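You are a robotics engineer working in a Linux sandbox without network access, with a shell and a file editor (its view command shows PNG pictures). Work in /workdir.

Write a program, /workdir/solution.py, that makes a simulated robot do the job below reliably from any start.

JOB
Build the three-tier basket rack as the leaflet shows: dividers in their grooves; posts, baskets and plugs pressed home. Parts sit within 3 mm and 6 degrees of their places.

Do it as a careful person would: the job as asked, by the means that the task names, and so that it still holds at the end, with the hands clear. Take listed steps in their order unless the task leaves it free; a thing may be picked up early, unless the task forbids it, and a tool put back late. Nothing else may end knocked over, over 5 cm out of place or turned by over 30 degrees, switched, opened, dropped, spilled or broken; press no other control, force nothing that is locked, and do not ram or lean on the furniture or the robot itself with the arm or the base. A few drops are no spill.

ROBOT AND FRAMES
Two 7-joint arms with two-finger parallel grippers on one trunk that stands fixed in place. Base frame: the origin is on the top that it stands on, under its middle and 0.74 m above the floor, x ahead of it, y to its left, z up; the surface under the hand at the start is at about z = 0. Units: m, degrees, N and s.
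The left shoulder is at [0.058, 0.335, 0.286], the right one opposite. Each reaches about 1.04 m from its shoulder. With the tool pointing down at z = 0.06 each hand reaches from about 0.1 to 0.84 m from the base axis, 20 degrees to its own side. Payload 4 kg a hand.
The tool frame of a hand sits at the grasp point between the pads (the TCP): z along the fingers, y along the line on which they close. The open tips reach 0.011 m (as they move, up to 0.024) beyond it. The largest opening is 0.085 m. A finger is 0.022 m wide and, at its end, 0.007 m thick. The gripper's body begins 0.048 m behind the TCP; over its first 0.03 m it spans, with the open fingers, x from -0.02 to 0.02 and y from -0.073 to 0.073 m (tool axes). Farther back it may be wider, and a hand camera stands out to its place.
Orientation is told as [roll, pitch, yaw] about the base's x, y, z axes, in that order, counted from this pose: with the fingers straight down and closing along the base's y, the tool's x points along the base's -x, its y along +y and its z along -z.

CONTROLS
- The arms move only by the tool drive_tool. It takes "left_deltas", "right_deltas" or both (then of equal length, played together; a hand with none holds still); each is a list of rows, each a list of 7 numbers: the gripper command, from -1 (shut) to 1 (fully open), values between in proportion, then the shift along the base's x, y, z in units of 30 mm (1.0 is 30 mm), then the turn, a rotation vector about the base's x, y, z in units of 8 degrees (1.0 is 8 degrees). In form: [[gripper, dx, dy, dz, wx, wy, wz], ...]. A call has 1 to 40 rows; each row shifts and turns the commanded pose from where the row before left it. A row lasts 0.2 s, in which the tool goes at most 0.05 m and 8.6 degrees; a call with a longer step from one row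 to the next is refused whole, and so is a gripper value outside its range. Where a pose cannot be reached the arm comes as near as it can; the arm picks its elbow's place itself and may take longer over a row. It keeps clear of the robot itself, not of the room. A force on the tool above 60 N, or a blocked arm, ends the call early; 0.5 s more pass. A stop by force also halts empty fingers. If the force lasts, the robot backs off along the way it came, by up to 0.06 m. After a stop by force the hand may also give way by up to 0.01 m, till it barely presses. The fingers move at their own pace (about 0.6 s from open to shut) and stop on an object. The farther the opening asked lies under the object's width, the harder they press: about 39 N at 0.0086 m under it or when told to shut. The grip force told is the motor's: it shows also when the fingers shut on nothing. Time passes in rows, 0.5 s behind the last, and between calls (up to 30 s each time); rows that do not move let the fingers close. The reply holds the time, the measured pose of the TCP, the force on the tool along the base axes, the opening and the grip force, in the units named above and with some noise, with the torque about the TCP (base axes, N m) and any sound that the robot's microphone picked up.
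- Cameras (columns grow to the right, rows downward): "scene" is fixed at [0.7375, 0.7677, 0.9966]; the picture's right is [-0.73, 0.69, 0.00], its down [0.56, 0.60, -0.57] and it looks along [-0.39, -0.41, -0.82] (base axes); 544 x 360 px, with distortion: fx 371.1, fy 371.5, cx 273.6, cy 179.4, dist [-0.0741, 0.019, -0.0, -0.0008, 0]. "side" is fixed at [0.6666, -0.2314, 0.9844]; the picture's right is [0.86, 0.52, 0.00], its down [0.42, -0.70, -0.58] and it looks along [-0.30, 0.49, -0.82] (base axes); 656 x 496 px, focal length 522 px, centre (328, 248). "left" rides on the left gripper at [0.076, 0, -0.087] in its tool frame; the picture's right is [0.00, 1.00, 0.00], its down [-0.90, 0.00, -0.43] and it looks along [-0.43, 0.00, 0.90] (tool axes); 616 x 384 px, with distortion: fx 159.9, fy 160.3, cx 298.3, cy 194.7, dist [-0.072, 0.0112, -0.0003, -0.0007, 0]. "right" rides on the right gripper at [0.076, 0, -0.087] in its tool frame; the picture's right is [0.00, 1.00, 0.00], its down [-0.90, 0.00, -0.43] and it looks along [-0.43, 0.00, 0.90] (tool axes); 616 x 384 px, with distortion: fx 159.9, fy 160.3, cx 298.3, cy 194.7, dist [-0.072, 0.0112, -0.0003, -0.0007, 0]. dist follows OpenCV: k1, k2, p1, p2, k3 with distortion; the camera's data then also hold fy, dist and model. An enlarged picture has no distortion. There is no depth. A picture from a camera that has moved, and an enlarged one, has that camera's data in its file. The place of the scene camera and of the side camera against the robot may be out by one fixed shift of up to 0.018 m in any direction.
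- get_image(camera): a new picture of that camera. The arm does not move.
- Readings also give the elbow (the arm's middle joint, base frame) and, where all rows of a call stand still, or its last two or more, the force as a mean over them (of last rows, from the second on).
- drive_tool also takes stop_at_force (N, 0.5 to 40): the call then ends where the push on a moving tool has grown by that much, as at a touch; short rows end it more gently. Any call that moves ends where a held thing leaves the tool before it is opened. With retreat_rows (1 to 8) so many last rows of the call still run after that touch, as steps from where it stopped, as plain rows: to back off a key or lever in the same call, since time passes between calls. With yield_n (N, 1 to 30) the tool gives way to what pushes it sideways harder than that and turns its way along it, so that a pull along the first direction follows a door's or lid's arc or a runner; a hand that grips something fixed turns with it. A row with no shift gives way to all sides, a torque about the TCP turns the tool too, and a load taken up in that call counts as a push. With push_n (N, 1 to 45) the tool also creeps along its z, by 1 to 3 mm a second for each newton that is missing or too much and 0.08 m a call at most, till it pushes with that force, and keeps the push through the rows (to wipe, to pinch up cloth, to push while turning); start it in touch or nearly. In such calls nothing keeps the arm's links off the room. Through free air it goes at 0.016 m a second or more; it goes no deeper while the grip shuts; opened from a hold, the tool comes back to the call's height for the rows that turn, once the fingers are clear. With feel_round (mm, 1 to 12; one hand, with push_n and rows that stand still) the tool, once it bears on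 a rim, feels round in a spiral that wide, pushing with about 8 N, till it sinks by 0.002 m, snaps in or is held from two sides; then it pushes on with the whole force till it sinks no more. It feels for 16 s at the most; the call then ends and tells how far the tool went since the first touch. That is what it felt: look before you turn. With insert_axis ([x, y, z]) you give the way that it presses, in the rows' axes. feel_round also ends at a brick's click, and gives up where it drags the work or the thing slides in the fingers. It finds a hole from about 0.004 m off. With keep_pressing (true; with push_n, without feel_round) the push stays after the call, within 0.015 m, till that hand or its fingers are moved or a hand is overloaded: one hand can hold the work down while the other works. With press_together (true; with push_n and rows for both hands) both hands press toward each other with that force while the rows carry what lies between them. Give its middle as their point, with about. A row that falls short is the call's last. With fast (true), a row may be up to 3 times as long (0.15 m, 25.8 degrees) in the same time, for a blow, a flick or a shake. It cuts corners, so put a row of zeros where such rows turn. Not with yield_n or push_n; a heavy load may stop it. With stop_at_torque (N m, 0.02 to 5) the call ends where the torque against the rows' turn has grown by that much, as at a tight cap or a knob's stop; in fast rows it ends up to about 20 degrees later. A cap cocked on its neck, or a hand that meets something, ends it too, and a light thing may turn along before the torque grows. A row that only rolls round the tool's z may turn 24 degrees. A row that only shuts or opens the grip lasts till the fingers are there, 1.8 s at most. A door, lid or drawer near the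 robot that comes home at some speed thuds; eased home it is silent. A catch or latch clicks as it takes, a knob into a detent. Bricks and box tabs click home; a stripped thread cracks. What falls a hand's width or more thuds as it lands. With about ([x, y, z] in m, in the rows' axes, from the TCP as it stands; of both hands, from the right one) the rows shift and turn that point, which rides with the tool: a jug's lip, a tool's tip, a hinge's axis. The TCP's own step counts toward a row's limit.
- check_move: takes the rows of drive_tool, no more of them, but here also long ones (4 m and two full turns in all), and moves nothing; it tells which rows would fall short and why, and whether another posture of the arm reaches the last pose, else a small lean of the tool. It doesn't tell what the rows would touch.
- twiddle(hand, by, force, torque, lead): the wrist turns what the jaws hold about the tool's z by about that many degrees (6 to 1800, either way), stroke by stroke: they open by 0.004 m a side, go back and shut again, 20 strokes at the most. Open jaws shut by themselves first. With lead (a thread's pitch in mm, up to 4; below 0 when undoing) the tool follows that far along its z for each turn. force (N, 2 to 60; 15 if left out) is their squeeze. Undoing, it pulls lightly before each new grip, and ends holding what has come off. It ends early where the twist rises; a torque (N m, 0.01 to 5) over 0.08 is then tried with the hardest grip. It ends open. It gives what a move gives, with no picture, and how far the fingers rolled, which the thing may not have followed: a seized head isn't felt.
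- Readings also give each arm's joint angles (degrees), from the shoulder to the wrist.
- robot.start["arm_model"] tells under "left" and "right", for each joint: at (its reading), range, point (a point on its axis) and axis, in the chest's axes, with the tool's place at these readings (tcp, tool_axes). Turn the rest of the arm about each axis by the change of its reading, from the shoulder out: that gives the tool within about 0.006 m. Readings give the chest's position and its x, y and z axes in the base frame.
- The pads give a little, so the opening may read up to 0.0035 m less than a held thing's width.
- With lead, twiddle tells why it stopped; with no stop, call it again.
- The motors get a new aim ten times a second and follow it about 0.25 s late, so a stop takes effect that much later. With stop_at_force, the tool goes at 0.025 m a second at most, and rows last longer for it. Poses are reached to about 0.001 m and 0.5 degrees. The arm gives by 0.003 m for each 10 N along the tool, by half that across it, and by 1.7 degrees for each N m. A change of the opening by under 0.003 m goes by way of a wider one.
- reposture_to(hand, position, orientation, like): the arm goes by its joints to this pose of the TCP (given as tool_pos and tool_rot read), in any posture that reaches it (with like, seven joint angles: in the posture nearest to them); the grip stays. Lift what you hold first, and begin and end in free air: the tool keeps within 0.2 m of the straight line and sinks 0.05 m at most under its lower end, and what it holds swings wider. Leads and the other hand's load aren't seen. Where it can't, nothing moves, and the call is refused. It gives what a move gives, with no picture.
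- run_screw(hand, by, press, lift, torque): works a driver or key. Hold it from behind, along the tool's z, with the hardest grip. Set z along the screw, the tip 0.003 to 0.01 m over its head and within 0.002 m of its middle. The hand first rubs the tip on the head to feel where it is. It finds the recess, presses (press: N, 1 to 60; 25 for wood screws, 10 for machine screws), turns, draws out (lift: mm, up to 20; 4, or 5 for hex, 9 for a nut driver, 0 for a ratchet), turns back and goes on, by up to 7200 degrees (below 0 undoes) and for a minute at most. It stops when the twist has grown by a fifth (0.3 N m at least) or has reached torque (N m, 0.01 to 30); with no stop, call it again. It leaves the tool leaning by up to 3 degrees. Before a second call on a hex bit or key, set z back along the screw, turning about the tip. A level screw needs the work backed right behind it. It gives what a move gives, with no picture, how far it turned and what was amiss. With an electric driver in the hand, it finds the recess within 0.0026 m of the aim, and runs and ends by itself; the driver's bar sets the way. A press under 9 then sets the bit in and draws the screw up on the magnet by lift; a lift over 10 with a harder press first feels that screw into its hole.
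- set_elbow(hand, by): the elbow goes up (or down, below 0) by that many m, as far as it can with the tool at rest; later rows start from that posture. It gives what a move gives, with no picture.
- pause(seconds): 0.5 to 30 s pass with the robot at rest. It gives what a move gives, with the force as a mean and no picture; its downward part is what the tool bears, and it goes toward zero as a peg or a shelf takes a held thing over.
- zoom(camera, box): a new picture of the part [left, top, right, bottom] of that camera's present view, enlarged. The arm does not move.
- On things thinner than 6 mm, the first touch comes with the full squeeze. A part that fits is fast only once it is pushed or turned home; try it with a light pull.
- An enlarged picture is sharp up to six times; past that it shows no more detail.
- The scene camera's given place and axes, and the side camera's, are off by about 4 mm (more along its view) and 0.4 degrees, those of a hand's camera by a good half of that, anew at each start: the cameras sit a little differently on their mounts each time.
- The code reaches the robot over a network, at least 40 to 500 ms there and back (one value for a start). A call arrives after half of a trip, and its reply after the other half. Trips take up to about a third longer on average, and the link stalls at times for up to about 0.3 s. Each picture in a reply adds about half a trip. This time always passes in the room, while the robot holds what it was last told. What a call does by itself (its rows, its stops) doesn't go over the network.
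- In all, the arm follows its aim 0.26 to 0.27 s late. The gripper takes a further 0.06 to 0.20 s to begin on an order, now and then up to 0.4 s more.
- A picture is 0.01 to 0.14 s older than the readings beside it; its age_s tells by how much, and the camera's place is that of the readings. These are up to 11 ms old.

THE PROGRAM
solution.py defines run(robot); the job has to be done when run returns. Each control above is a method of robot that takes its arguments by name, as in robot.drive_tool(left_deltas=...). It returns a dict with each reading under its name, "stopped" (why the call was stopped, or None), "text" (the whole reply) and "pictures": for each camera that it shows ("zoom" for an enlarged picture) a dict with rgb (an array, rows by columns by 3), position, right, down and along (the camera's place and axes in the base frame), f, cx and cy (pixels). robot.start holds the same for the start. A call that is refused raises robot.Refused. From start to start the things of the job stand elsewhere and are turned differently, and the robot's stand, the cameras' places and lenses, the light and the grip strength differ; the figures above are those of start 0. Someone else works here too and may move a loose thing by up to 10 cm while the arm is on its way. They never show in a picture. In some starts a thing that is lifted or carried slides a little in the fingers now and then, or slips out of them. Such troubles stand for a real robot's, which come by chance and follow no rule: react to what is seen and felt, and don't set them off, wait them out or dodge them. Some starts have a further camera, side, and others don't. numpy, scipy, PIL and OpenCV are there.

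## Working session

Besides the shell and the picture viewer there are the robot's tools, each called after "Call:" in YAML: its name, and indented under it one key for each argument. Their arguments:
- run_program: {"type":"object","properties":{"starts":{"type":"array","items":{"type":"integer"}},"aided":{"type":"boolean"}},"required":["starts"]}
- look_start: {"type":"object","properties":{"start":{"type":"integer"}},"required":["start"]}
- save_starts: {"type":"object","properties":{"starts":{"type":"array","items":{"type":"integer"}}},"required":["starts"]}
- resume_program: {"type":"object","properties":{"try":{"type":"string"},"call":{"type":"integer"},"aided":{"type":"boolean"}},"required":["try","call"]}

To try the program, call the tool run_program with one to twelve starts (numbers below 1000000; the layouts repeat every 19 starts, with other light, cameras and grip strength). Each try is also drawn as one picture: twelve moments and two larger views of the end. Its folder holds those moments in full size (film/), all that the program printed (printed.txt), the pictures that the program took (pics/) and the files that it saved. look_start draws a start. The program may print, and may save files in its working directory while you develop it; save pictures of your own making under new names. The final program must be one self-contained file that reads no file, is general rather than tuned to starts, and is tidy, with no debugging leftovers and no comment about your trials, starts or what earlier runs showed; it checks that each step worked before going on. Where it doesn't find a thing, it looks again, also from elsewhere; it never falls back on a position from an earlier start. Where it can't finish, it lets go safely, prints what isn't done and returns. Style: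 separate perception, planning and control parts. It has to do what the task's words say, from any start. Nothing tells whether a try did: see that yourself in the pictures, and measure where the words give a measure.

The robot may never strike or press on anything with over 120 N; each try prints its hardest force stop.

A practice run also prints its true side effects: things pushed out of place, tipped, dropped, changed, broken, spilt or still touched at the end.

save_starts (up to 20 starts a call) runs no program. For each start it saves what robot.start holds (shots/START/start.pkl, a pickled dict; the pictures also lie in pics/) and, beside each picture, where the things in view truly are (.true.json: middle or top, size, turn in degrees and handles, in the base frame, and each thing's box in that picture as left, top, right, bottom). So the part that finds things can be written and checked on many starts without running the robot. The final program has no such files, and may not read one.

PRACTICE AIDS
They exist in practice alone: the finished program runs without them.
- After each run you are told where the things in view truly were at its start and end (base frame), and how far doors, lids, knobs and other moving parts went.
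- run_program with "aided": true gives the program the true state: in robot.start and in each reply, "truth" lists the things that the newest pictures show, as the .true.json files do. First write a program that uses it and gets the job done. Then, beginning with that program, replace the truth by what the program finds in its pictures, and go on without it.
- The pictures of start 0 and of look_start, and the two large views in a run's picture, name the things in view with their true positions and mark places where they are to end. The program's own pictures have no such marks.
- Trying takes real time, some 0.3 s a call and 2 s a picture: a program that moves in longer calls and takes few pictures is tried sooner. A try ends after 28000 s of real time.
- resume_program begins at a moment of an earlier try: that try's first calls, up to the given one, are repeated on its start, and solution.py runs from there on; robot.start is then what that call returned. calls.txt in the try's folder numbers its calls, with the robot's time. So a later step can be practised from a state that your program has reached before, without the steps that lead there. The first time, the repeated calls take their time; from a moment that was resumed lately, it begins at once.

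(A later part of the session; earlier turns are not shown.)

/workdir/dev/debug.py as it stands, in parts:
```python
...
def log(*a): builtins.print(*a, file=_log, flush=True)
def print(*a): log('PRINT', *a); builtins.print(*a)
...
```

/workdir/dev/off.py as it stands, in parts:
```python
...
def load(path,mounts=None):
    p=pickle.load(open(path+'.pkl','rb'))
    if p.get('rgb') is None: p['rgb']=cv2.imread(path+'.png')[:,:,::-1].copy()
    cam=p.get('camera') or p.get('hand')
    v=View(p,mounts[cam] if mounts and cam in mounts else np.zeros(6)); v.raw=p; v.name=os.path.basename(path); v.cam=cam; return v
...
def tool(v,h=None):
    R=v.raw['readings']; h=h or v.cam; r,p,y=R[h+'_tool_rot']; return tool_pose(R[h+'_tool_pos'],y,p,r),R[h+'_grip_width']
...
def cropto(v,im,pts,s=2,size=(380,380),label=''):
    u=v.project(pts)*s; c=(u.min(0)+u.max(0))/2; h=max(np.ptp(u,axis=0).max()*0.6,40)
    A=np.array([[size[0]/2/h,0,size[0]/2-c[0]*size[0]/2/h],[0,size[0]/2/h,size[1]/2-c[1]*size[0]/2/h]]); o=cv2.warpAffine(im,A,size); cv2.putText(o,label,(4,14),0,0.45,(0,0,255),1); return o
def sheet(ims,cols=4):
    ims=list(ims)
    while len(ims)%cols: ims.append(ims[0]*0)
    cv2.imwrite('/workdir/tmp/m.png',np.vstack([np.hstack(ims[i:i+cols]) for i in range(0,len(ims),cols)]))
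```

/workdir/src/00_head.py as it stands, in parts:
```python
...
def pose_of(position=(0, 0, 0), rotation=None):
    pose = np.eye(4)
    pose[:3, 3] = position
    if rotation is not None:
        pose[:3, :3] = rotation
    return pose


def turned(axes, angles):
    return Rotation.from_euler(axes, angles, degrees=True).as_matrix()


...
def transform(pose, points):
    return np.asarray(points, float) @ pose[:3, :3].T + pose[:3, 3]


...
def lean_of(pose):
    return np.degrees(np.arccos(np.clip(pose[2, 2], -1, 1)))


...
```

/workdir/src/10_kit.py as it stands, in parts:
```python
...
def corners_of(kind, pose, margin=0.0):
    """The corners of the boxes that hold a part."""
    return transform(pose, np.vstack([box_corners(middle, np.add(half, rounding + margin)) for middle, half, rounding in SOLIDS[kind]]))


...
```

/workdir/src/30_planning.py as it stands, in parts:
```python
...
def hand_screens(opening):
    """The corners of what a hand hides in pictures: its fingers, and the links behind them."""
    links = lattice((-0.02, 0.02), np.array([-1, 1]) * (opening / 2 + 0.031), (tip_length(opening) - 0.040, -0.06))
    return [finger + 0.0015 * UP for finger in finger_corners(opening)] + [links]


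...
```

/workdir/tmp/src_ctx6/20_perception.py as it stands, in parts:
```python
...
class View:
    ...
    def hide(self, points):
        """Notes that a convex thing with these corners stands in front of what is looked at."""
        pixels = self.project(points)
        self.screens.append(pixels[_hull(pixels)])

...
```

```bash
cd /workdir && cat dev/xb.py dev/debug.py dev/off.py dev/build dev/ev dev/ed.py
```

```text
# basket insertion experiment
IDS = {(0.3382, 0.5001, 0.3733): 0, (0.3911, 0.4269, 0.3724): 1, (0.4307, 0.4556, 0.3645): 2, (0.3754, 0.4608, 0.3518): 3, (0.4089, 0.5754, 0.3039): 4, (0.3649, 0.5483, 0.3559): 5, (0.3954, 0.433, 0.384): 6, (0.2116, 0.7804, 0.2906): 7, (0.4753, 0.5991, 0.2906): 8, (0.37, 0.5062, 0.3507): 9, (0.3884, 0.4683, 0.368): 10, (0.3932, 0.4272, 0.362): 11, (0.3687, 0.5071, 0.323): 12, (0.4625, 0.5232, 0.2949): 13, (0.4456, 0.5593, 0.2887): 14, (0.4532, 0.5303, 0.3257): 15, (0.4138, 0.6281, 0.3397): 16, (0.4107, 0.4738, 0.3161): 17, (0.3821, 0.4613, 0.3621): 18}
def _id(self): 
    p = np.array(self.station.link.robot.start['left_tool_pos']); return min(IDS.items(), key=lambda kv: np.linalg.norm(p - kv[0]))[1]

def x_state(self, arm, seat, tag, look=True):
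    before = (arm.load_pose - seat)[:3, 3] * 1000
    if look: self.scout.measure_load(arm)
    m = (transform(turned_like('basket', arm.load_pose, seat), SOCKETS) - transform(seat, SOCKETS)) * 1000
    log('  @X', tag, 'tool-based', before.round(1), 'heights', m[:, 2].round(1), 'xy', m[:, :2].mean(0).round(1), 'snaps', self.station.link.snaps)
    return m[:, 2].max()
def x_circle(arm, radius, force):
    a = np.radians(np.arange(0, 361, 36)); pts = np.vstack([[0, 0], radius * np.c_[np.cos(a), np.sin(a)], [0, 0], [0, 0]])
    arm._drive(np.c_[np.diff(pts, axis=0), np.zeros((len(pts) - 1, 4))], push_n=force, insert_axis=[0.0, 0.0, -1.0])
def x_try(self, arm, seat, how, offset):
    log('  @X ===== trial', how, (offset * 1000).round(1))
    arm.move_to(shifted(seat @ inverse(arm.load.pose), offset + 0.014 * UP), 0.0007)
    force = {'W3': 3, 'W6': 6, 'F': 3}[how]
    arm.push_down(force)
    if x_state(self, arm, seat, 'push') < 6: return True
    if how == 'F':
        arm._drive(np.zeros((3, 6)), push_n=8, feel_round=6, insert_axis=[0.0, 0.0, -1.0])
        return x_state(self, arm, seat, 'feel') < 6
    for radius in (1.5, 2.5, 3.5, 4.5, 5.5):
        x_circle(arm, radius / 1000, force)
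        if x_state(self, arm, seat, f'circle {radius}') < 6: return True
    return False
_insert = Builder.insert
def _insert2(self, arm, slot, seat):
    n = _id(self); rng = np.random.default_rng(n * 100 + self.slots.index(slot))
    direction = turned('z', rng.uniform(0, 360))[:, 0]
    rough = (slot.base == 'pink') == (n % 2 == 0)
    if slot.kind == 'post' and rough:
        snaps = self.station.link.snaps
        if not self.feel_into(arm, seat, arm.load.doubts, lambda: self._has_gone_in(arm, seat, snaps)):
            raise Trouble(f"the {arm.load.part.name} did not go in")
        arm._drive(np.tile(np.r_[direction * rng.uniform(0.001, 0.003) / 2, 0, 0, 0], (2, 1)))
        slot.part = self.let_go(arm, seat, True); slot.done = self.station.link.snaps > snaps
        return
    if slot.kind != 'basket' or getattr(slot, 'tried', False): return _insert(self, arm, slot, seat)
    slot.tried = True
    hows = ['W3', 'F', 'W6']; k = (n // 2 + (slot.base == 'pink')) % 3
    for how in hows[k:] + hows[:k]:
        if x_try(self, arm, seat, how, direction * (0 if rough else 0.003)):
            log('  @X RESULT', how, 'rough' if rough else 'offset', 'ok')
            slot.part = self.let_go(arm, seat, True); return
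        log('  @X RESULT', how, 'rough' if rough else 'offset', 'FAILED')
        arm.probe((seat[2, 3] + 0.02 - arm.load_pose[2, 3]) * UP, 8); self.scout.measure_load(arm)
    return _insert(self, arm, slot, seat)
Builder.insert = _insert2
_init = Builder.__init__
def _init2(self, robot):
    _init(self, robot)
    self.steps = [step for step in self.steps if step[0].kind != 'divider' and (step[0].kind != 'plug' or _id(self) in (4,))]
    self.slots = [slot for step in self.steps for slot in step]
Builder.__init__ = _init2
_fill = Builder.fill_one
def _fill2(self, slots):
    if self.station.link.readings['t'] > 1100: raise Hopeless('time cap')
    return _fill(self, slots)
Builder.fill_one = _fill2


# ---------------------------------------------------------------- development only
import builtins, pickle, sys, traceback, time as _time
np.set_printoptions(suppress=True, precision=4, linewidth=200)
_log = open('log.txt', 'w')
def log(*a): builtins.print(*a, file=_log, flush=True)
def print(*a): log('PRINT', *a); builtins.print(*a)
_call = Link.call
_n = [0]
_truth = []
_B = []
def _moved(r):
    T = r.get('truth') or []
    for t in T:
        c = np.array(t['centre']); same = [u for u in _truth if u['name'] == t['name']]
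        u = min(same, key=lambda u: np.linalg.norm(c - u['centre'])) if same else None
        if u is None or np.linalg.norm(c - u['centre']) > 0.0015 or abs(t['tilt'] - u['tilt']) > 1:
            log('      TRUE', t['name'], t['centre'], 'yaw', t['yaw'], 'tilt', t['tilt']); _truth.append(t)
def ps(P): return f'{(P[:3,3]*1000).round(1)} {Rotation.from_matrix(P[:3,:3]).as_euler("xyz",degrees=True).round(1)}'
def _caller():
    names = [f.name for f in traceback.extract_stack()]
    return next((n for n in names[::-1] if n in ('_sweep', '_shots', '_examine', '_calibrate', 'confirm', 'measure_posts', '_side_view', 'measure_load', 'inspect', 'bring', 'survey') or n.startswith('x_')), names[-5])
def _logged(self, control, **a):
    _n[0] += 1
    checks, self.checks = self.checks, []
    try:
        r = _call(self, control, **a)
    except Trouble as e:
        log(f'#{_n[0]} {control} REFUSED', str(e)[:300], a); raise
    finally:
        self.checks = checks
    if control in ('zoom', 'get_image'):
        tag = _caller()
        for k, p in r['pictures'].items():
            q = dict(p); q['readings'] = {k: v for k, v in self.readings.items() if k.startswith(('left_', 'right_', 'truth'))}; q['camera'] = a['camera']
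            q['rgb'] = None; q['tag'] = tag
            if _B:
                q['mount'] = _B[0].station.cameras[a['camera']].mount.copy()
                q['parts'] = [(x.kind, x.colour, x.fitted, x.pose) for x in _B[0].workshop.parts]
                arm = _B[0].loaded_arm; q['load'] = arm and (arm.load.part.kind, arm.load.part.colour, arm.load_pose, arm.hand)
            cv2.imwrite(f'c{_n[0]:04d}.png', p['rgb'][:, :, ::-1]); pickle.dump(q, open(f'c{_n[0]:04d}.pkl', 'wb'))
        log(f'#{_n[0]} {control}', a['camera'], tag); _moved(r)
    else:
        h = a.get('hand') or ('left' if 'left_deltas' in a else 'right')
        d = ''
        if control == 'drive_tool':
            rows = np.array(a[h + '_deltas']); d = f'g={rows[-1,0]:.2f} d={(rows[:,1:4].sum(0)*30).round(1)} ' + ' '.join(f'{k[:4]}={v}' for k, v in a.items() if 'deltas' not in k and 'axis' not in k)
        if control == 'reposture_to':
            d = f"err={((np.array(r[h+'_tool_pos'])-a['position'])*1000).round(1)} dq={np.abs(np.array(r[h+'_joint angles'])-a['like']).max():.1f}"
        log(f"#{_n[0]} t={r['t']:.1f} {h[0]} {control[:5]} {d} -> {r[h+'_tool_pos']} {r[h+'_tool_rot']} F{r[h+'_contact_force']} T{r[h+'_ft_torque']} w={r[h+'_grip_width']}", 'STOP:' + str(r['stopped'])[:90] if r['stopped'] else '')
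        for l in r['text'].split('\n'):
            if not l.startswith(('t:', 'left_', 'right_', 'chest', 'stopped')) and 'allow a turn' not in l and 'as much as was asked' not in l and l.strip(): log('      >>', l[:330])
    for check in checks: check()
    return r
Link.call = _logged
def _after(owner, name, fn):
    old = getattr(owner, name) if not isinstance(owner, dict) else owner[name]
    def new(*a, **k):
        t = _time.process_time(); r = old(*a, **k); m = fn(r, *a, **k)
        if m: log(f'  @{name}', m, f'({_time.process_time() - t:.1f}s)')
        return r
    if isinstance(owner, dict): owner[name] = new
    else: setattr(owner, name, new)
_G = globals()
_after(Builder, '__init__', lambda r, s, robot: _B.append(s))
_after(_G, 'search', lambda r, v, kind, *a, **k: f'{kind} ' + ' '.join(f'{f.support:.2f}@{(middle_of(kind, f.pose)*1000).round().astype(int).tolist()}' for f in r[:10] if f.support > 0.3))
_after(_G, 'sight_basket', lambda r, v, c, g, *a, **k: _caller() not in ('_sweep', 'survey', '_calibrate') and f'{c} ' + (f'{len(r.holes)} {ps(r.pose)} d={ps(inverse(g) @ r.pose)}' if r else 'None'))
_after(_G, 'rim_agrees', lambda r, *a: _caller() != 'survey' and str(r))
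_after(_G, 'pin_down', lambda r, v, kind, pose: f'{kind} {r.support:.2f} {ps(r.pose)} mid {(middle_of(kind, r.pose) * 1000).round(1)} lean {lean_of(r.pose):.0f} from {(middle_of(kind, pose) * 1000).round()} lean {lean_of(pose):.0f}')
_after(_G, 'plan_offer', lambda r, *a: str(r and ps(r[0])))
_after(Matcher, 'best', lambda r, s, *a: _caller() != '_examine' and f'{s.kind} {r.support:.2f} {ps(r.pose)} d={ps(inverse(s._pose(np.zeros(6))) @ r.pose)} foot={((transform(r.pose, (0, 0, -HEIGHT[s.kind])) - transform(s._pose(np.zeros(6)), (0, 0, -HEIGHT[s.kind]))) * 1000).round(1)}')
def _cal(r, s, pose):
    pickle.dump({h: s.station.cameras[h].mount for h in HANDS}, open('mounts.pk', 'wb'))
    return f'{ps(r)} {[np.r_[s.station.cameras[h].mount[:3] * 1000, np.degrees(s.station.cameras[h].mount[3:])].round(2) for h in HANDS]}'
_after(Scout, '_calibrate', _cal)
_after(Scout, 'survey', lambda r, s: '\n' + '\n'.join(f'    {p.name} {ps(p.pose)}' for p in s.workshop.parts if p.kind in COUNT))
_after(Scout, 'measure_posts', lambda r, s, b, places, *a: ' '.join('None' if p is None else str(((p - b.pose @ q)[:3, 3] * 1000).round(1)) for p, q in zip(r, places)))
_after(Builder, 'check_tier', lambda r, s, slot, *a: ps(slot.pose))
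_after(Scout, 'inspect', lambda r, s, kind, c, seat: 'None' if r is None else f'{kind} off {(np.array(misplacement(kind, r, seat)) * 1000).round(1)}')
_after(Scout, 'find', lambda r, *a: 'None' if r is None else f'{r.name} {ps(r.pose)}')
_after(Scout, 'confirm', lambda r, s, h, p: f'{r} {ps(p.pose)}')
_after(Builder, 'choose_grasp', lambda r, *a, **k: f'===== {r[1].part.name} {r[1].part.pose[:3, 3]} {r[0]} hold {r[1].hold.cost:.2f} passing={r[1].hold.passing} cost {r[1].cost:.2f}')
_after(Builder, 'bring', lambda r, s, arm, base, slots: f'seat {ps(r[1])}')
_after(Builder, 'press', lambda r, *a, **k: f'height {r * 1000:.1f}')
_route = Planner.route
def _timed_route(self, *a, **k):
    t = _time.process_time(); r = _route(self, *a, **k); t = _time.process_time() - t
    if t > 2 or r is None: log(f'  @route {r and len(r)} ({t:.1f}s)')
    return r
Planner.route = _timed_route
_gone = Builder._has_gone_in
def _gone2(self, arm, seat, snaps):
    d0 = (arm.load_pose - seat)[:3, 3] * 1000; r = _gone(self, arm, seat, snaps)
    log('  @entered', arm.load.part.kind, r, 'touch', d0.round(1), 'then', ((arm.load_pose - seat)[:3, 3] * 1000).round(1)); return r
Builder._has_gone_in = _gone2
_run = run
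def run(robot):
    try: _run(robot)
    except Exception: log(traceback.format_exc()); builtins.print('CRASH')
"""offline helpers"""
import glob,os,pickle,sys,time
exec(''.join(open(f).read() for f in sorted(glob.glob('/workdir/src/*.py'))))
sys.path.insert(0,'/workdir/tmp'); from mont import mont
np.set_printoptions(suppress=True,precision=4,linewidth=170)
def load(path,mounts=None):
    p=pickle.load(open(path+'.pkl','rb'))
    if p.get('rgb') is None: p['rgb']=cv2.imread(path+'.png')[:,:,::-1].copy()
    cam=p.get('camera') or p.get('hand')
    v=View(p,mounts[cam] if mounts and cam in mounts else np.zeros(6)); v.raw=p; v.name=os.path.basename(path); v.cam=cam; return v
def draw(v,pts,col=(255,0,0),im=None,s=2,px=False):
    if im is None: im=cv2.resize(v.rgb[:,:,::-1],None,fx=s,fy=s,interpolation=cv2.INTER_CUBIC)
    for u in (pts if px else v.project(pts)).reshape(-1,2):
        if np.abs(u).max()<5000: cv2.circle(im,(int((u[0]+.5)*s),int((u[1]+.5)*s)),1,col[::-1],-1)
    return im
def ps(P): return f'{(P[:3,3]*1000).round(1)} {Rotation.from_matrix(P[:3,:3]).as_euler("xyz",degrees=True).round(2)}'
def tool(v,h=None):
    R=v.raw['readings']; h=h or v.cam; r,p,y=R[h+'_tool_rot']; return tool_pose(R[h+'_tool_pos'],y,p,r),R[h+'_grip_width']
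def views(run,tags=None):
    out=[]
    for d in sorted(glob.glob('/workdir/runs/'+run)):
        mp=[f for f in (d+'/mounts2.pk',d+'/mounts.pk') if os.path.exists(f)]; M=pickle.load(open(mp[0],'rb')) if mp else None
        for f in sorted(glob.glob(d+'/c*.pkl')):
            if tags and pickle.load(open(f,'rb'))['tag'] not in tags: continue
            v=load(f[:-4],M); v.path=f[:-4]; v.tag=v.raw['tag']; v.run=d.split('start')[-1]; v.truth=v.raw['readings'].get('truth') or []
            for h in HANDS:
                T,w=tool(v,h)
                for c in hand_screens(w):
                    if h==v.cam: v.hide(transform(T,c))
            out.append(v)
    return out
def tpose(t):
    k=[k for k in HEIGHT if k in t['name']][0]; return level_pose(np.array(t['centre'])+(0,0,HEIGHT[k]/2),t['yaw']-90*(k=='divider'))
def show(v,kind,P,im=None,col=(255,0,0),s=2,n=200): return draw(v,outline(v,kind,P,n)[:,0],col,im,s)
def cropto(v,im,pts,s=2,size=(380,380),label=''):
    u=v.project(pts)*s; c=(u.min(0)+u.max(0))/2; h=max(np.ptp(u,axis=0).max()*0.6,40)
    A=np.array([[size[0]/2/h,0,size[0]/2-c[0]*size[0]/2/h],[0,size[0]/2/h,size[1]/2-c[1]*size[0]/2/h]]); o=cv2.warpAffine(im,A,size); cv2.putText(o,label,(4,14),0,0.45,(0,0,255),1); return o
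def sheet(ims,cols=4):
    ims=list(ims)
    while len(ims)%cols: ims.append(ims[0]*0)
    cv2.imwrite('/workdir/tmp/m.png',np.vstack([np.hstack(ims[i:i+cols]) for i in range(0,len(ims),cols)]))
#!/bin/bash
# dev/build            -> final file;   dev/build extra.py ... -> with debug and extras appended
cd /workdir
if [ $# -eq 0 ]; then cat src/*.py > solution.py; else cat src/*.py dev/debug.py "$@" > solution.py; fi
python -c "import ast;ast.parse(open('solution.py').read())" && wc -l solution.py
#!/bin/bash
# compact event list of a run:  dev/ev runs/016_start4 [from] [to]
awk -v a=${2:-0} -v b=${3:-99999} '/^#[0-9]+/{n=substr($1,2)+0} n>=a && n<=b {print n": "$0}' $1/log.txt | grep -E "@DROP|PRINT|@find|@plan_offer|passing=True" | sed -E 's/ on the (blue|pink|yellow) basket//; s/ +/ /g; s/PRINT //' | cut -c1-130
def edit(path,*pairs):
    path='/workdir/'+path; s=open(path).read()
    for old,new in pairs:
        if isinstance(old,tuple):
            i=s.index(old[0]); old=s[i:s.index(old[1],i+1)] if old[1] else s[i:]
        assert old in s,(path,old); s=s.replace(old,new,1)
    open(path,'w').write(s)
```

```bash
cd /workdir && ls runs | tr '\n' ' ' | cut -c1-1500; echo; ls runs/017_start4 | grep -v "^c0" ; grep -h "@pin_down plug" runs/*/log.txt | wc -l; grep "@pin_down plug" runs/*/log.txt | cut -c1-200 | head -60
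```

```text
002_start7 003_start7 004_start0 005_start0 006_start0 007_start0 008_start0 008_start3 009_start0 009_start3 009_start5 009_start7 010_start0 010_start3 011_start15 011_start3 011_start5 011_start7 012_start0 012_start1 012_start10 012_start11 012_start12 012_start13 012_start14 012_start2 012_start4 012_start6 012_start8 012_start9 013_start0 013_start1 013_start10 013_start11 013_start2 013_start9 014_start1 015_start3 016_start10 016_start12 016_start13 016_start16 016_start17 016_start18 016_start4 016_start5 016_start6 016_start7 016_start8 016_start9 017_start0 017_start1 017_start12 017_start14 017_start16 017_start17 017_start18 017_start2 017_start3 017_start4 017_start8 017_start9 

calls.txt
film
film.png
log.txt
mounts.pk
pics
printed.txt
solution.py
213
runs/016_start10/log.txt:  @pin_down plug 0.25 [151.7 411.6 259.7] [-170.3    2.8  -88.9] mid [149.8 411.  271. ] lean 170 from [152. 410. 284.] lean 0 (16.9s)
runs/016_start10/log.txt:  @pin_down plug 0.25 [404.8  99.2  20.7] [179.7  67.9 101.8] mid [402.5 109.6  25. ] lean 112 from [402. 108.  24.] lean 90 (15.5s)
runs/016_start10/log.txt:  @pin_down plug 0.31 [ 349.9 -121.3   30.9] [  5.6  78.3 -86.6] mid [ 350.4 -110.1   28.6] lean 78 from [ 351. -111.   21.] lean 90 (14.3s)
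runs/016_start10/log.txt:  @pin_down plug 0.23 [362.   42.9  29. ] [-86.4  89.6 -87.9] mid [350.5  43.2  29. ] lean 90 from [349.  40.  22.] lean 90 (16.3s)
runs/016_start10/log.txt:  @pin_down plug 0.25 [411.2 261.   26.9] [-8.  85.7 -8.2] mid [399.7 261.   26. ] lean 86 from [398. 259.  23.] lean 90 (15.9s)
runs/016_start10/log.txt:  @pin_down plug 0.30 [410.7 265.6  32.8] [ 8.7 82.2  9.2] mid [399.3 265.5  31.3] lean 82 from [399. 260.  22.] lean 90 (17.5s)
runs/016_start10/log.txt:  @pin_down plug 0.35 [103.  617.7  24.8] [ 0.3 72.3 65.9] mid [ 98.5 607.8  21.3] lean 72 from [ 98. 609.  22.] lean 90 (17.8s)
runs/016_start10/log.txt:  @pin_down plug 0.24 [405.1  99.7  20.2] [-178.7   65.1  105. ] mid [402.6 109.8  25. ] lean 115 from [402. 110.  21.] lean 90 (16.5s)
runs/016_start10/log.txt:  @pin_down plug 0.26 [ 353.3 -122.1   23.5] [177.4  77.3  95. ] mid [ 351.8 -111.    26. ] lean 103 from [ 351. -111.   21.] lean 90 (16.4s)
runs/016_start10/log.txt:  @pin_down plug 0.26 [395.1 272.1  22.8] [179.   73.8 -77.9] mid [397.6 261.3  26. ] lean 106 from [398. 259.  23.] lean 90 (15.3s)
runs/016_start10/log.txt:  @pin_down plug 0.23 [357.1  44.5  33.8] [-3.5 42.9 29. ] mid [350.7  40.1  25.4] lean 43 from [348.  38.  21.] lean 90 (16.1s)
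runs/016_start10/log.txt:  @pin_down plug 0.28 [411.3 264.3  27. ] [-16.1  86.9 -15.8] mid [399.8 264.2  26.4] lean 87 from [399. 260.  22.] lean 90 (14.4s)
runs/016_start10/log.txt:  @pin_down plug 0.26 [106.2 590.   10.8] [-170.5   75.6   74.8] mid [110.9 600.1  13.6] lean 104 from [119. 601.  22.] lean 90 (13.6s)
runs/016_start10/log.txt:  @pin_down plug 0.26 [404.2  99.   21. ] [-177.3   68.3  102.7] mid [402.4 109.6  25.2] lean 112 from [402. 108.  24.] lean 90 (14.9s)
runs/016_start10/log.txt:  @pin_down plug 0.26 [ 353.4 -122.    23.7] [178.1  77.9  96. ] mid [ 351.8 -110.9   26.1] lean 102 from [ 351. -111.   21.] lean 90 (15.6s)
runs/016_start10/log.txt:  @pin_down plug 0.26 [361.1  43.1  23. ] [-18.3  86.1 -19.4] mid [349.6  43.3  22.3] lean 86 from [349.  40.  22.] lean 90 (14.5s)
runs/016_start10/log.txt:  @pin_down plug 0.26 [411.3 261.   26.7] [-8.6 86.3 -8.9] mid [399.8 261.1  25.9] lean 86 from [399. 259.  22.] lean 90 (14.0s)
runs/016_start10/log.txt:  @pin_down plug 0.29 [411.2 264.2  27. ] [-6.4 86.9 -5.8] mid [399.7 264.   26.4] lean 87 from [399. 260.  22.] lean 90 (16.6s)
runs/016_start10/log.txt:  @pin_down plug 0.33 [102.5 619.1  23. ] [11.7 84.5 83.4] mid [ 98.9 608.2  21.9] lean 85 from [ 98. 609.  22.] lean 90 (15.4s)
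runs/016_start10/log.txt:  @pin_down plug 0.31 [102.8 736.   30.7] [-20.9  89.3  80.8] mid [105.1 724.7  30.5] lean 89 from [ 98. 724.  24.] lean 90 (15.3s)
runs/016_start10/log.txt:  @pin_down plug 0.30 [106.5 777.6  35.2] [ -2.8  84.8 -96.7] mid [107.3 789.   34.2] lean 85 from [ 97. 791.  23.] lean 90 (13.2s)
runs/016_start10/log.txt:  @pin_down plug 0.25 [ 420.2 -120.8   20.2] [178.2  66.6 102.6] mid [ 417.6 -110.6   24.7] lean 113 from [ 416. -110.   20.] lean 90 (15.7s)
runs/016_start10/log.txt:  @pin_down plug 0.23 [ 348.7 -121.4   31.4] [ -10.1   83.1 -102.5] mid [ 349.2 -110.    30. ] lean 83 from [ 347. -108.   24.] lean 90 (14.6s)
runs/016_start10/log.txt:  @pin_down plug 0.25 [347.9  51.8  28.8] [ 0.6 81.1 94.1] mid [348.6  40.5  27. ] lean 81 from [346.  40.  21.] lean 90 (15.2s)
runs/016_start10/log.txt:  @pin_down plug 0.26 [402.2 100.9  15.2] [-177.9   51.9   99.6] mid [401.1 109.9  22.2] lean 128 from [400. 111.  19.] lean 90 (12.8s)
runs/016_start10/log.txt:  @pin_down plug 0.27 [402.8 179.7  27. ] [ 150.6   89.  -130.5] mid [400.6 168.4  27.2] lean 91 from [400. 167.  22.] lean 90 (13.4s)
runs/016_start10/log.txt:  @pin_down plug 0.28 [409.  639.8  20.5] [-79.9  89.  -79.8] mid [397.5 639.8  20.5] lean 90 from [401. 640.  23.] lean 90 (15.9s)
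runs/016_start13/log.txt:  @pin_down plug 0.56 [308.3 381.1  23.5] [17.7 88.1 81.7] mid [303.3 370.8  23.1] lean 88 from [303. 371.  22.] lean 90 (16.8s)
runs/016_start13/log.txt:  @pin_down plug 0.29 [396.6 270.6  24.7] [-8.8 88.6 82.3] mid [396.8 259.1  24.4] lean 89 from [396. 259.  22.] lean 90 (16.1s)
runs/016_start13/log.txt:  @pin_down plug 0.25 [402.7  96.6  27.1] [ 22.3  89.5 -56.9] mid [400.6 107.9  27. ] lean 90 from [398. 108.  25.] lean 90 (13.1s)
runs/016_start13/log.txt:  @pin_down plug 0.26 [402.9  97.1  28.6] [  6.6  86.7 -73.1] mid [400.9 108.4  27.9] lean 87 from [399. 109.  20.] lean 90 (14.8s)
runs/016_start13/log.txt:  @pin_down plug 0.26 [402.7 271.5  26.5] [-0.9 88.4 78.1] mid [400.5 260.2  26.2] lean 88 from [400. 259.  21.] lean 90 (14.9s)
runs/016_start13/log.txt:  @pin_down plug 0.29 [403.  143.3  28.1] [171.7  89.1  92.4] mid [400.9 154.6  28.2] lean 91 from [397. 152.  22.] lean 90 (12.3s)
runs/016_start13/log.txt:  @pin_down plug 0.25 [411.2  48.6  31.3] [  0.7  67.8 102.9] mid [413.4  38.2  27. ] lean 68 from [414.  38.  23.] lean 90 (15.1s)
runs/016_start13/log.txt:  @pin_down plug 0.26 [ 348.2 -121.4   31. ] [-112.1   89.5  149. ] mid [ 350.  -110.1   31. ] lean 90 from [ 347. -111.   22.] lean 90 (12.5s)
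runs/016_start13/log.txt:  @pin_down plug 0.34 [103.1 619.3  23.3] [19.6 78.4 87.1] mid [ 98.7 608.9  21.2] lean 79 from [100. 608.  23.] lean 90 (10.9s)
runs/016_start13/log.txt:  @pin_down plug 0.31 [ 97.8 732.5  24.4] [172.1  67.3 -68. ] mid [103.2 723.4  28.8] lean 112 from [ 98. 724.  23.] lean 90 (10.2s)
runs/016_start13/log.txt:  @pin_down plug 0.31 [106.5 777.7  29.7] [ -18.6   87.1 -105.7] mid [105.9 789.2  29.2] lean 87 from [ 98. 791.  23.] lean 90 (9.8s)
runs/016_start13/log.txt:  @pin_down plug 0.26 [361.2  42.   22.6] [176.8  86.5 177.2] mid [349.7  42.   23.3] lean 94 from [349.  43.  21.] lean 90 (10.3s)
runs/016_start13/log.txt:  @pin_down plug 0.27 [347.3  50.2  33.2] [ 2.  80.2 98.7] mid [348.7  38.9  31.3] lean 80 from [346.  39.  21.] lean 90 (14.3s)
runs/016_start13/log.txt:  @pin_down plug 0.25 [402.8 225.3  26.8] [ 178.9   88.2 -102.4] mid [400.6 214.1  27.2] lean 92 from [399. 211.  22.] lean 90 (12.5s)
runs/016_start13/log.txt:  @pin_down plug 0.28 [409.1 551.2  19.2] [-18.9  88.8 -19.1] mid [397.6 551.2  19. ] lean 89 from [400. 551.  24.] lean 90 (18.3s)
runs/016_start13/log.txt:  @pin_down plug 0.30 [408.9 594.7   8.7] [-168.9   86.8 -169.4] mid [397.4 594.8   9.3] lean 93 from [401. 593.  22.] lean 90 (14.8s)
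runs/016_start13/log.txt:  @pin_down plug 0.27 [ 351.8 -123.3   27.1] [-164.5   89.   108.5] mid [ 351.2 -111.8   27.3] lean 91 from [ 349. -114.   23.] lean 90 (13.8s)
runs/016_start13/log.txt:  @pin_down plug 0.23 [354.9 -76.2  21.4] [178.8  71.6 102.5] mid [352.3 -65.6  25. ] lean 108 from [352. -67.  22.] lean 90 (14.5s)
runs/016_start13/log.txt:  @pin_down plug 0.26 [382.3 551.6  17.8] [-12.7  88.3 -17.4] mid [370.8 552.6  17.5] lean 88 from [370. 552.  24.] lean 90 (13.7s)
runs/016_start13/log.txt:  @pin_down plug 0.27 [103.8 781.4  28.7] [ 81.8  89.6 175.2] mid [104.5 769.9  28.7] lean 90 from [101. 769.  22.] lean 90 (12.3s)
runs/016_start13/log.txt:  @pin_down plug 0.23 [ 412.6 -119.9   17.7] [-179.5   58.9   82.8] mid [ 414.  -110.2   23.7] lean 121 from [ 414. -110.   20.] lean 90 (12.8s)
runs/016_start13/log.txt:  @pin_down plug 0.21 [396.3 143.2  25.4] [-177.3   84.    77.7] mid [399.2 154.2  26.6] lean 96 from [398. 154.  22.] lean 90 (15.7s)
runs/016_start13/log.txt:  @pin_down plug 0.34 [102.7 608.2  29. ] [ 157.9   84.1 -133.3] mid [ 98.5 597.6  30.1] lean 95 from [ 95. 600.  23.] lean 90 (11.3s)
runs/016_start13/log.txt:  @pin_down plug 0.23 [114.9 692.4  19.9] [10.9 89.1  9. ] mid [103.4 692.8  19.7] lean 89 from [106. 692.  23.] lean 90 (10.3s)
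runs/016_start13/log.txt:  @pin_down plug 0.63 [362.6 348.4  22.9] [-162.2   85.5  139.5] mid [356.6 358.2  23.8] lean 94 from [355. 356.  20.] lean 90 (15.4s)
runs/016_start13/log.txt:  @pin_down plug 0.63 [362.3 348.3  22.5] [173.3  85.  114.2] mid [356.4 358.1  23.5] lean 95 from [356. 358.  22.] lean 91 (15.5s)
runs/016_start13/log.txt:  @pin_down plug 0.23 [411.5  49.4  30.5] [  2.5  71.3 103. ] mid [413.5  38.7  26.8] lean 71 from [414.  38.  22.] lean 90 (16.6s)
runs/016_start13/log.txt:  @pin_down plug 0.28 [ 348.4 -121.8   32.2] [  0.7  74.2 -97.5] mid [ 350.  -110.8   29.1] lean 74 from [ 347. -111.   22.] lean 90 (11.8s)
runs/016_start13/log.txt:  @pin_down plug 0.29 [395.9 271.1  22.9] [178.6  75.1 -79.2] mid [398.2 260.2  25.8] lean 105 from [398. 258.  22.] lean 90 (17.0s)
runs/016_start13/log.txt:  @pin_down plug 0.27 [398.4  98.2  27.5] [  6.3  87.7 -83.2] mid [398.3 109.7  27.1] lean 88 from [397. 107.  23.] lean 90 (16.8s)
runs/016_start13/log.txt:  @pin_down plug 0.26 [389.  261.2  31.5] [   3.8   70.  -167.2] mid [399.7 262.9  27.6] lean 70 from [398. 258.  21.] lean 90 (14.7s)
runs/016_start13/log.txt:  @pin_down plug 0.34 [103.1 619.2  23.9] [16.2 78.4 84. ] mid [ 98.8 608.7  21.7] lean 79 from [100. 608.  23.] lean 90 (14.9s)
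runs/016_start13/log.txt:  @pin_down plug 0.23 [411.1  48.9  31. ] [ -0.1  70.  102.6] mid [413.5  38.3  27. ] lean 70 from [414.  38.  22.] lean 90 (11.9s)
```

```bash
cd /workdir && dev/mm 4 0.6 runs/017_start4/c0{339,341,343,345,347,393,400,307}.png; ls tmp/m.png
```

```text
tmp/m.png
```

View /workdir/tmp/m.png

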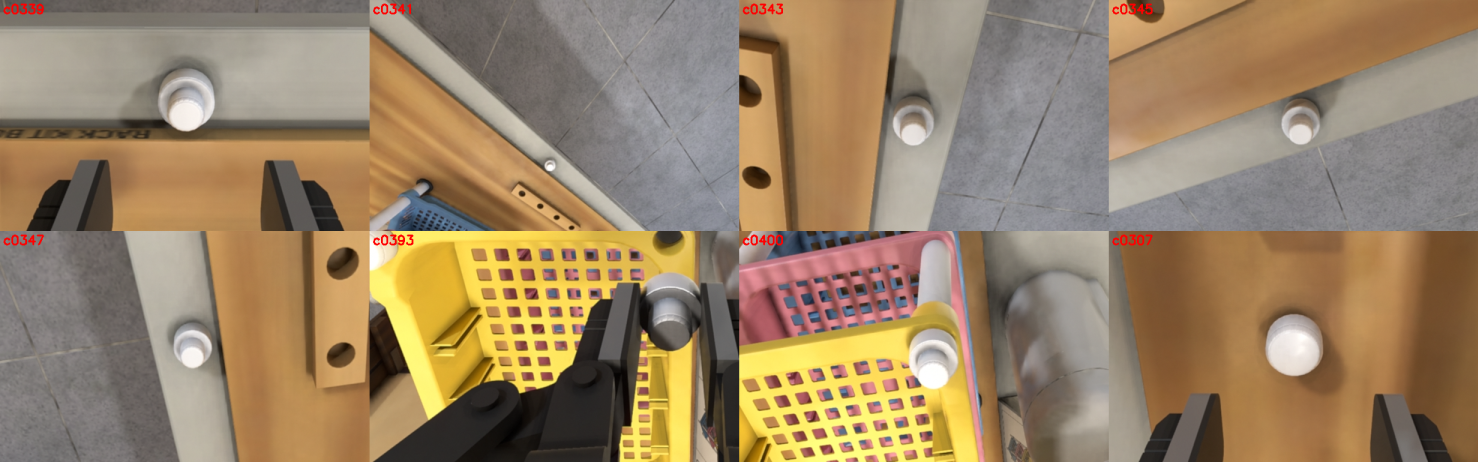

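```bash
cd /workdir && grep "@pin_down plug 0.[4-9]" runs/*/log.txt | sed -E 's/runs\///; s/\/log.txt: +@pin_down plug//' | cut -c1-150; grep -n "@pin_down plug 0.[4-9]" -B6 runs/017_start4/log.txt | grep -E "zoom|pin_down" | cut -c1-110
```

```text
016_start13 0.56 [308.3 381.1  23.5] [17.7 88.1 81.7] mid [303.3 370.8  23.1] lean 88 from [303. 371.  22.] lean 90 (16.8s)
016_start13 0.63 [362.6 348.4  22.9] [-162.2   85.5  139.5] mid [356.6 358.2  23.8] lean 94 from [355. 356.  20.] lean 90 (15.4s)
016_start13 0.63 [362.3 348.3  22.5] [173.3  85.  114.2] mid [356.4 358.1  23.5] lean 95 from [356. 358.  22.] lean 91 (15.5s)
016_start17 0.81 [411.8 339.8  35.3] [-0.4 -0.6 -0.7] mid [411.9 339.7  23.8] lean 1 from [408. 337.  12.] lean 0 (16.8s)
016_start17 0.67 [416.9 357.7  23.7] [ 65.4  89.5 154.9] mid [416.8 346.2  23.7] lean 90 from [416. 346.  21.] lean 91 (14.5s)
016_start4 0.69 [347.1 150.2  35.2] [ 0.6 -0.2  2. ] mid [347.1 150.3  23.7] lean 1 from [347. 150.  23.] lean 0 (15.7s)
016_start5 0.54 [172.1  69.6  26.6] [-19.7  81.9  -5. ] mid [161.1  66.7  25.1] lean 82 from [162.  66.  24.] lean 180 (16.0s)
016_start5 0.83 [322.3 517.3  35.7] [ 0.3 -0.7  1.8] mid [322.4 517.4  24.2] lean 1 from [319. 514.  11.] lean 0 (14.7s)
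016_start7 0.66 [334.3 269.4  22.9] [150.5  88.1  -0.9] mid [344.4 274.9  23.3] lean 92 from [343. 274.  24.] lean 0 (12.6s)
016_start7 0.59 [202.9  52.1  18.9] [-176.2   -4.6  179.9] mid [203.8  52.9  30.4] lean 174 from [201.  51.  23.] lean 179 (16.0s)
016_start7 0.78 [274.5 144.9  14.2] [ 179.3   -0.4 -178.7] mid [274.6 144.8  25.6] lean 179 from [273. 145.  22.] lean 179 (15.7s)
016_start7 0.70 [274.2 144.9  13.9] [-179.5   -1.   178.6] mid [274.4 145.   25.4] lean 179 from [273. 145.  23.] lean 180 (17.3s)
016_start7 0.72 [274.7 144.8  13.6] [ 179.8   -0.2 -177.6] mid [274.7 144.8  25.1] lean 180 from [273. 144.  11.] lean 0 (15.9s)
016_start7 0.76 [274.  145.1  13.7] [ 179.6   -1.2 -179. ] mid [274.3 145.   25.2] lean 179 from [273. 145.  23.] lean 180 (11.5s)
016_start8 0.85 [376.9 375.9  36.4] [-0.   0.1 -0.3] mid [376.9 375.9  24.9] lean 0 from [372. 373.  11.] lean 0 (14.5s)
016_start9 0.73 [319.3 440.2  14.9] [-179.1    0.8 -178.3] mid [319.1 440.4  26.4] lean 179 from [318. 439.  24.] lean 180 (9.8s)
016_start9 0.84 [373.3 349.2  36. ] [-0.3 -0.7 -0.1] mid [373.4 349.2  24.5] lean 1 from [368. 345.  11.] lean 0 (11.1s)
016_start9 0.72 [319.1 440.2  14.6] [ 179.7   -0.1 -179.1] mid [319.1 440.2  26.1] lean 180 from [317. 438.  11.] lean 0 (14.5s)
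016_start9 0.69 [319.1 440.3  14.6] [-179.     0.    -0.6] mid [319.1 440.1  26.1] lean 179 from [317. 438.  11.] lean 0 (11.6s)
016_start9 0.70 [319.1 440.1  14.5] [-179.9   -0.1    2.1] mid [319.1 440.   26. ] lean 180 from [317. 438.  11.] lean 0 (17.5s)
016_start9 0.70 [319.1 440.4  14.8] [179.4  -0.2 179.8] mid [319.2 440.2  26.3] lean 179 from [317. 438.  11.] lean 0 (17.1s)
017_start4 0.58 [475.  243.5  17.9] [-2.1  0.2 -1.3] mid [475.  243.1   6.4] lean 2 from [476. 245.  12.] lean 0 (17.1s)
017_start4 0.58 [475.  243.1  17.1] [-0.2 -1.   0.6] mid [475.2 243.1   5.6] lean 1 from [475. 244.  11.] lean 0 (16.4s)
017_start4 0.62 [475.  243.4  17.8] [-1.4 -0.5 -0.7] mid [475.1 243.2   6.3] lean 2 from [476. 244.  11.] lean 0 (13.6s)
017_start4 0.60 [474.8 243.2  17.7] [-0.1 -0.7  0.5] mid [475.  243.2   6.2] lean 1 from [476. 245.  11.] lean 0 (13.6s)
623-#343 zoom left _examine
625-#345 zoom left _examine
627-#347 zoom left _examine
628:  @pin_down plug 0.58 [475.  243.5  17.9] [-2.1  0.2 -1.3] mid [475.  243.1   6.4] lean 2 from [476. 245. 
640-#355 zoom left _examine
642-#357 zoom left _examine
644-#359 zoom left _examine
645:  @pin_down plug 0.58 [475.  243.1  17.1] [-0.2 -1.   0.6] mid [475.2 243.1   5.6] lean 1 from [475. 244. 
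657-#367 zoom left _examine
659-#369 zoom left _examine
661-#371 zoom left _examine
662:  @pin_down plug 0.62 [475.  243.4  17.8] [-1.4 -0.5 -0.7] mid [475.1 243.2   6.3] lean 2 from [476. 244. 
674-#379 zoom left _examine
676-#381 zoom left _examine
679-#384 zoom left _examine
680:  @pin_down plug 0.60 [474.8 243.2  17.7] [-0.1 -0.7  0.5] mid [475.  243.2   6.2] lean 1 from [476. 245. 
```

```bash
cd /workdir && cat > tmp/plugset.py <<'E'
exec(open('/workdir/dev/off.py').read())
import re
def cases(kind='plug', least=0.4):
    out=[]
    for d in sorted(glob.glob('/workdir/runs/01[67]_*')):
        M=pickle.load(open(d+'/mounts.pk','rb')); zs=[]
        for l in open(d+'/log.txt'):
            m=re.match(r'#(\d+) zoom (\w+) (\S+)',l)
            if m: zs.append((int(m[1]),m[2],m[3]))
            m=re.match(r'\s+@pin_down '+kind+r' (\S+) \[(.*?)\] \[(.*?)\] mid \[(.*?)\] lean (\d+) from \[(.*?)\] lean (\d+)',l)
            if m and float(m[1])>least:
                P=pose_of(np.array(m[2].split(),float)/1000,turned('xyz',np.array(m[3].split(),float)))
                ex=[z for z in zs[-3:]]
                first=[z for z in zs[:-3] if z[2]!=ex[-1][2] or True][-1:]
                first=[z for z in zs if z[2] not in (ex[-1][2],)][-1:]
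                vs=[]
                for n,c,t in first+ex:
                    v=load(f'{d}/c{n:04d}',M); T,w=tool(v)
                    for s in hand_screens(w): v.hide(transform(T,s))
                    vs.append(v)
                out.append((d.split('/')[-1],[z for z in first+ex],P,vs,np.array(m[6].split(),float)/1000,int(m[7])))
    return out
if __name__=='__main__':
    C=cases(); ims=[]
    for name,zs,P,vs,_,_ in C:
        print(name,zs,round(lean_of(P)))
    for name,zs,P,vs,_,_ in C[::2]:
        for v in vs:
            im=cv2.resize(v.rgb[:,:,::-1],None,fx=2,fy=2,interpolation=cv2.INTER_CUBIC)
            ims.append(cropto(v,im,corners_of('plug',P,0.002),size=(150,150),label=f'{name[4:]} {v.name[1:]}'))
    sheet(ims,12)
E
python tmp/plugset.py
```

```text
016_start13 [(679, 'left', '_shots'), (681, 'left', '_examine'), (684, 'left', '_examine'), (686, 'left', '_examine')] 88
016_start13 [(933, 'left', '_shots'), (935, 'left', '_examine'), (937, 'left', '_examine'), (940, 'left', '_examine')] 94
016_start13 [(942, 'left', '_shots'), (944, 'left', '_examine'), (946, 'left', '_examine'), (949, 'left', '_examine')] 95
016_start17 [(761, 'left', '_shots'), (763, 'left', '_examine'), (765, 'left', '_examine'), (767, 'left', '_examine')] 1
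016_start17 [(808, 'left', '_shots'), (810, 'left', '_examine'), (812, 'left', '_examine'), (814, 'left', '_examine')] 90
016_start4 [(668, 'left', '_shots'), (670, 'left', '_examine'), (674, 'left', '_examine'), (676, 'left', '_examine')] 1
016_start5 [(761, 'right', '_shots'), (764, 'right', '_examine'), (767, 'right', '_examine'), (769, 'right', '_examine')] 82
016_start5 [(831, 'left', '_shots'), (833, 'left', '_examine'), (835, 'left', '_examine'), (839, 'left', '_examine')] 1
016_start7 [(431, 'left', '_shots'), (431, 'left', '_shots'), (433, 'left', '_examine'), (437, 'left', '_examine')] 92
016_start7 [(461, 'right', '_shots'), (464, 'right', '_examine'), (468, 'right', '_examine'), (471, 'right', '_examine')] 174
016_start7 [(508, 'right', '_shots'), (511, 'right', '_examine'), (514, 'right', '_examine'), (516, 'right', '_examine')] 179
016_start7 [(518, 'right', '_shots'), (521, 'right', '_examine'), (524, 'right', '_examine'), (527, 'right', '_examine')] 179
016_start7 [(530, 'right', '_shots'), (532, 'right', '_examine'), (535, 'right', '_examine'), (540, 'right', '_examine')] 180
016_start7 [(544, 'right', '_shots'), (544, 'right', '_shots'), (547, 'right', '_examine'), (550, 'right', '_examine')] 179
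016_start8 [(521, 'left', '_shots'), (523, 'left', '_examine'), (525, 'left', '_examine'), (528, 'left', '_examine')] 0
016_start9 [(425, 'left', '_shots'), (427, 'left', '_examine'), (429, 'left', '_examine'), (431, 'left', '_examine')] 179
016_start9 [(445, 'left', '_shots'), (447, 'left', '_examine'), (449, 'left', '_examine'), (452, 'left', '_examine')] 1
016_start9 [(501, 'left', '_shots'), (503, 'left', '_examine'), (505, 'left', '_examine'), (509, 'left', '_examine')] 180
016_start9 [(511, 'left', '_shots'), (513, 'left', '_examine'), (515, 'left', '_examine'), (519, 'left', '_examine')] 179
016_start9 [(521, 'left', '_shots'), (523, 'left', '_examine'), (525, 'left', '_examine'), (529, 'left', '_examine')] 180
016_start9 [(531, 'left', '_shots'), (533, 'left', '_examine'), (535, 'left', '_examine'), (539, 'left', '_examine')] 179
017_start4 [(341, 'left', '_shots'), (343, 'left', '_examine'), (345, 'left', '_examine'), (347, 'left', '_examine')] 2
017_start4 [(353, 'left', '_shots'), (355, 'left', '_examine'), (357, 'left', '_examine'), (359, 'left', '_examine')] 1
017_start4 [(365, 'left', '_shots'), (367, 'left', '_examine'), (369, 'left', '_examine'), (371, 'left', '_examine')] 1
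017_start4 [(377, 'left', '_shots'), (379, 'left', '_examine'), (381, 'left', '_examine'), (384, 'left', '_examine')] 1
```

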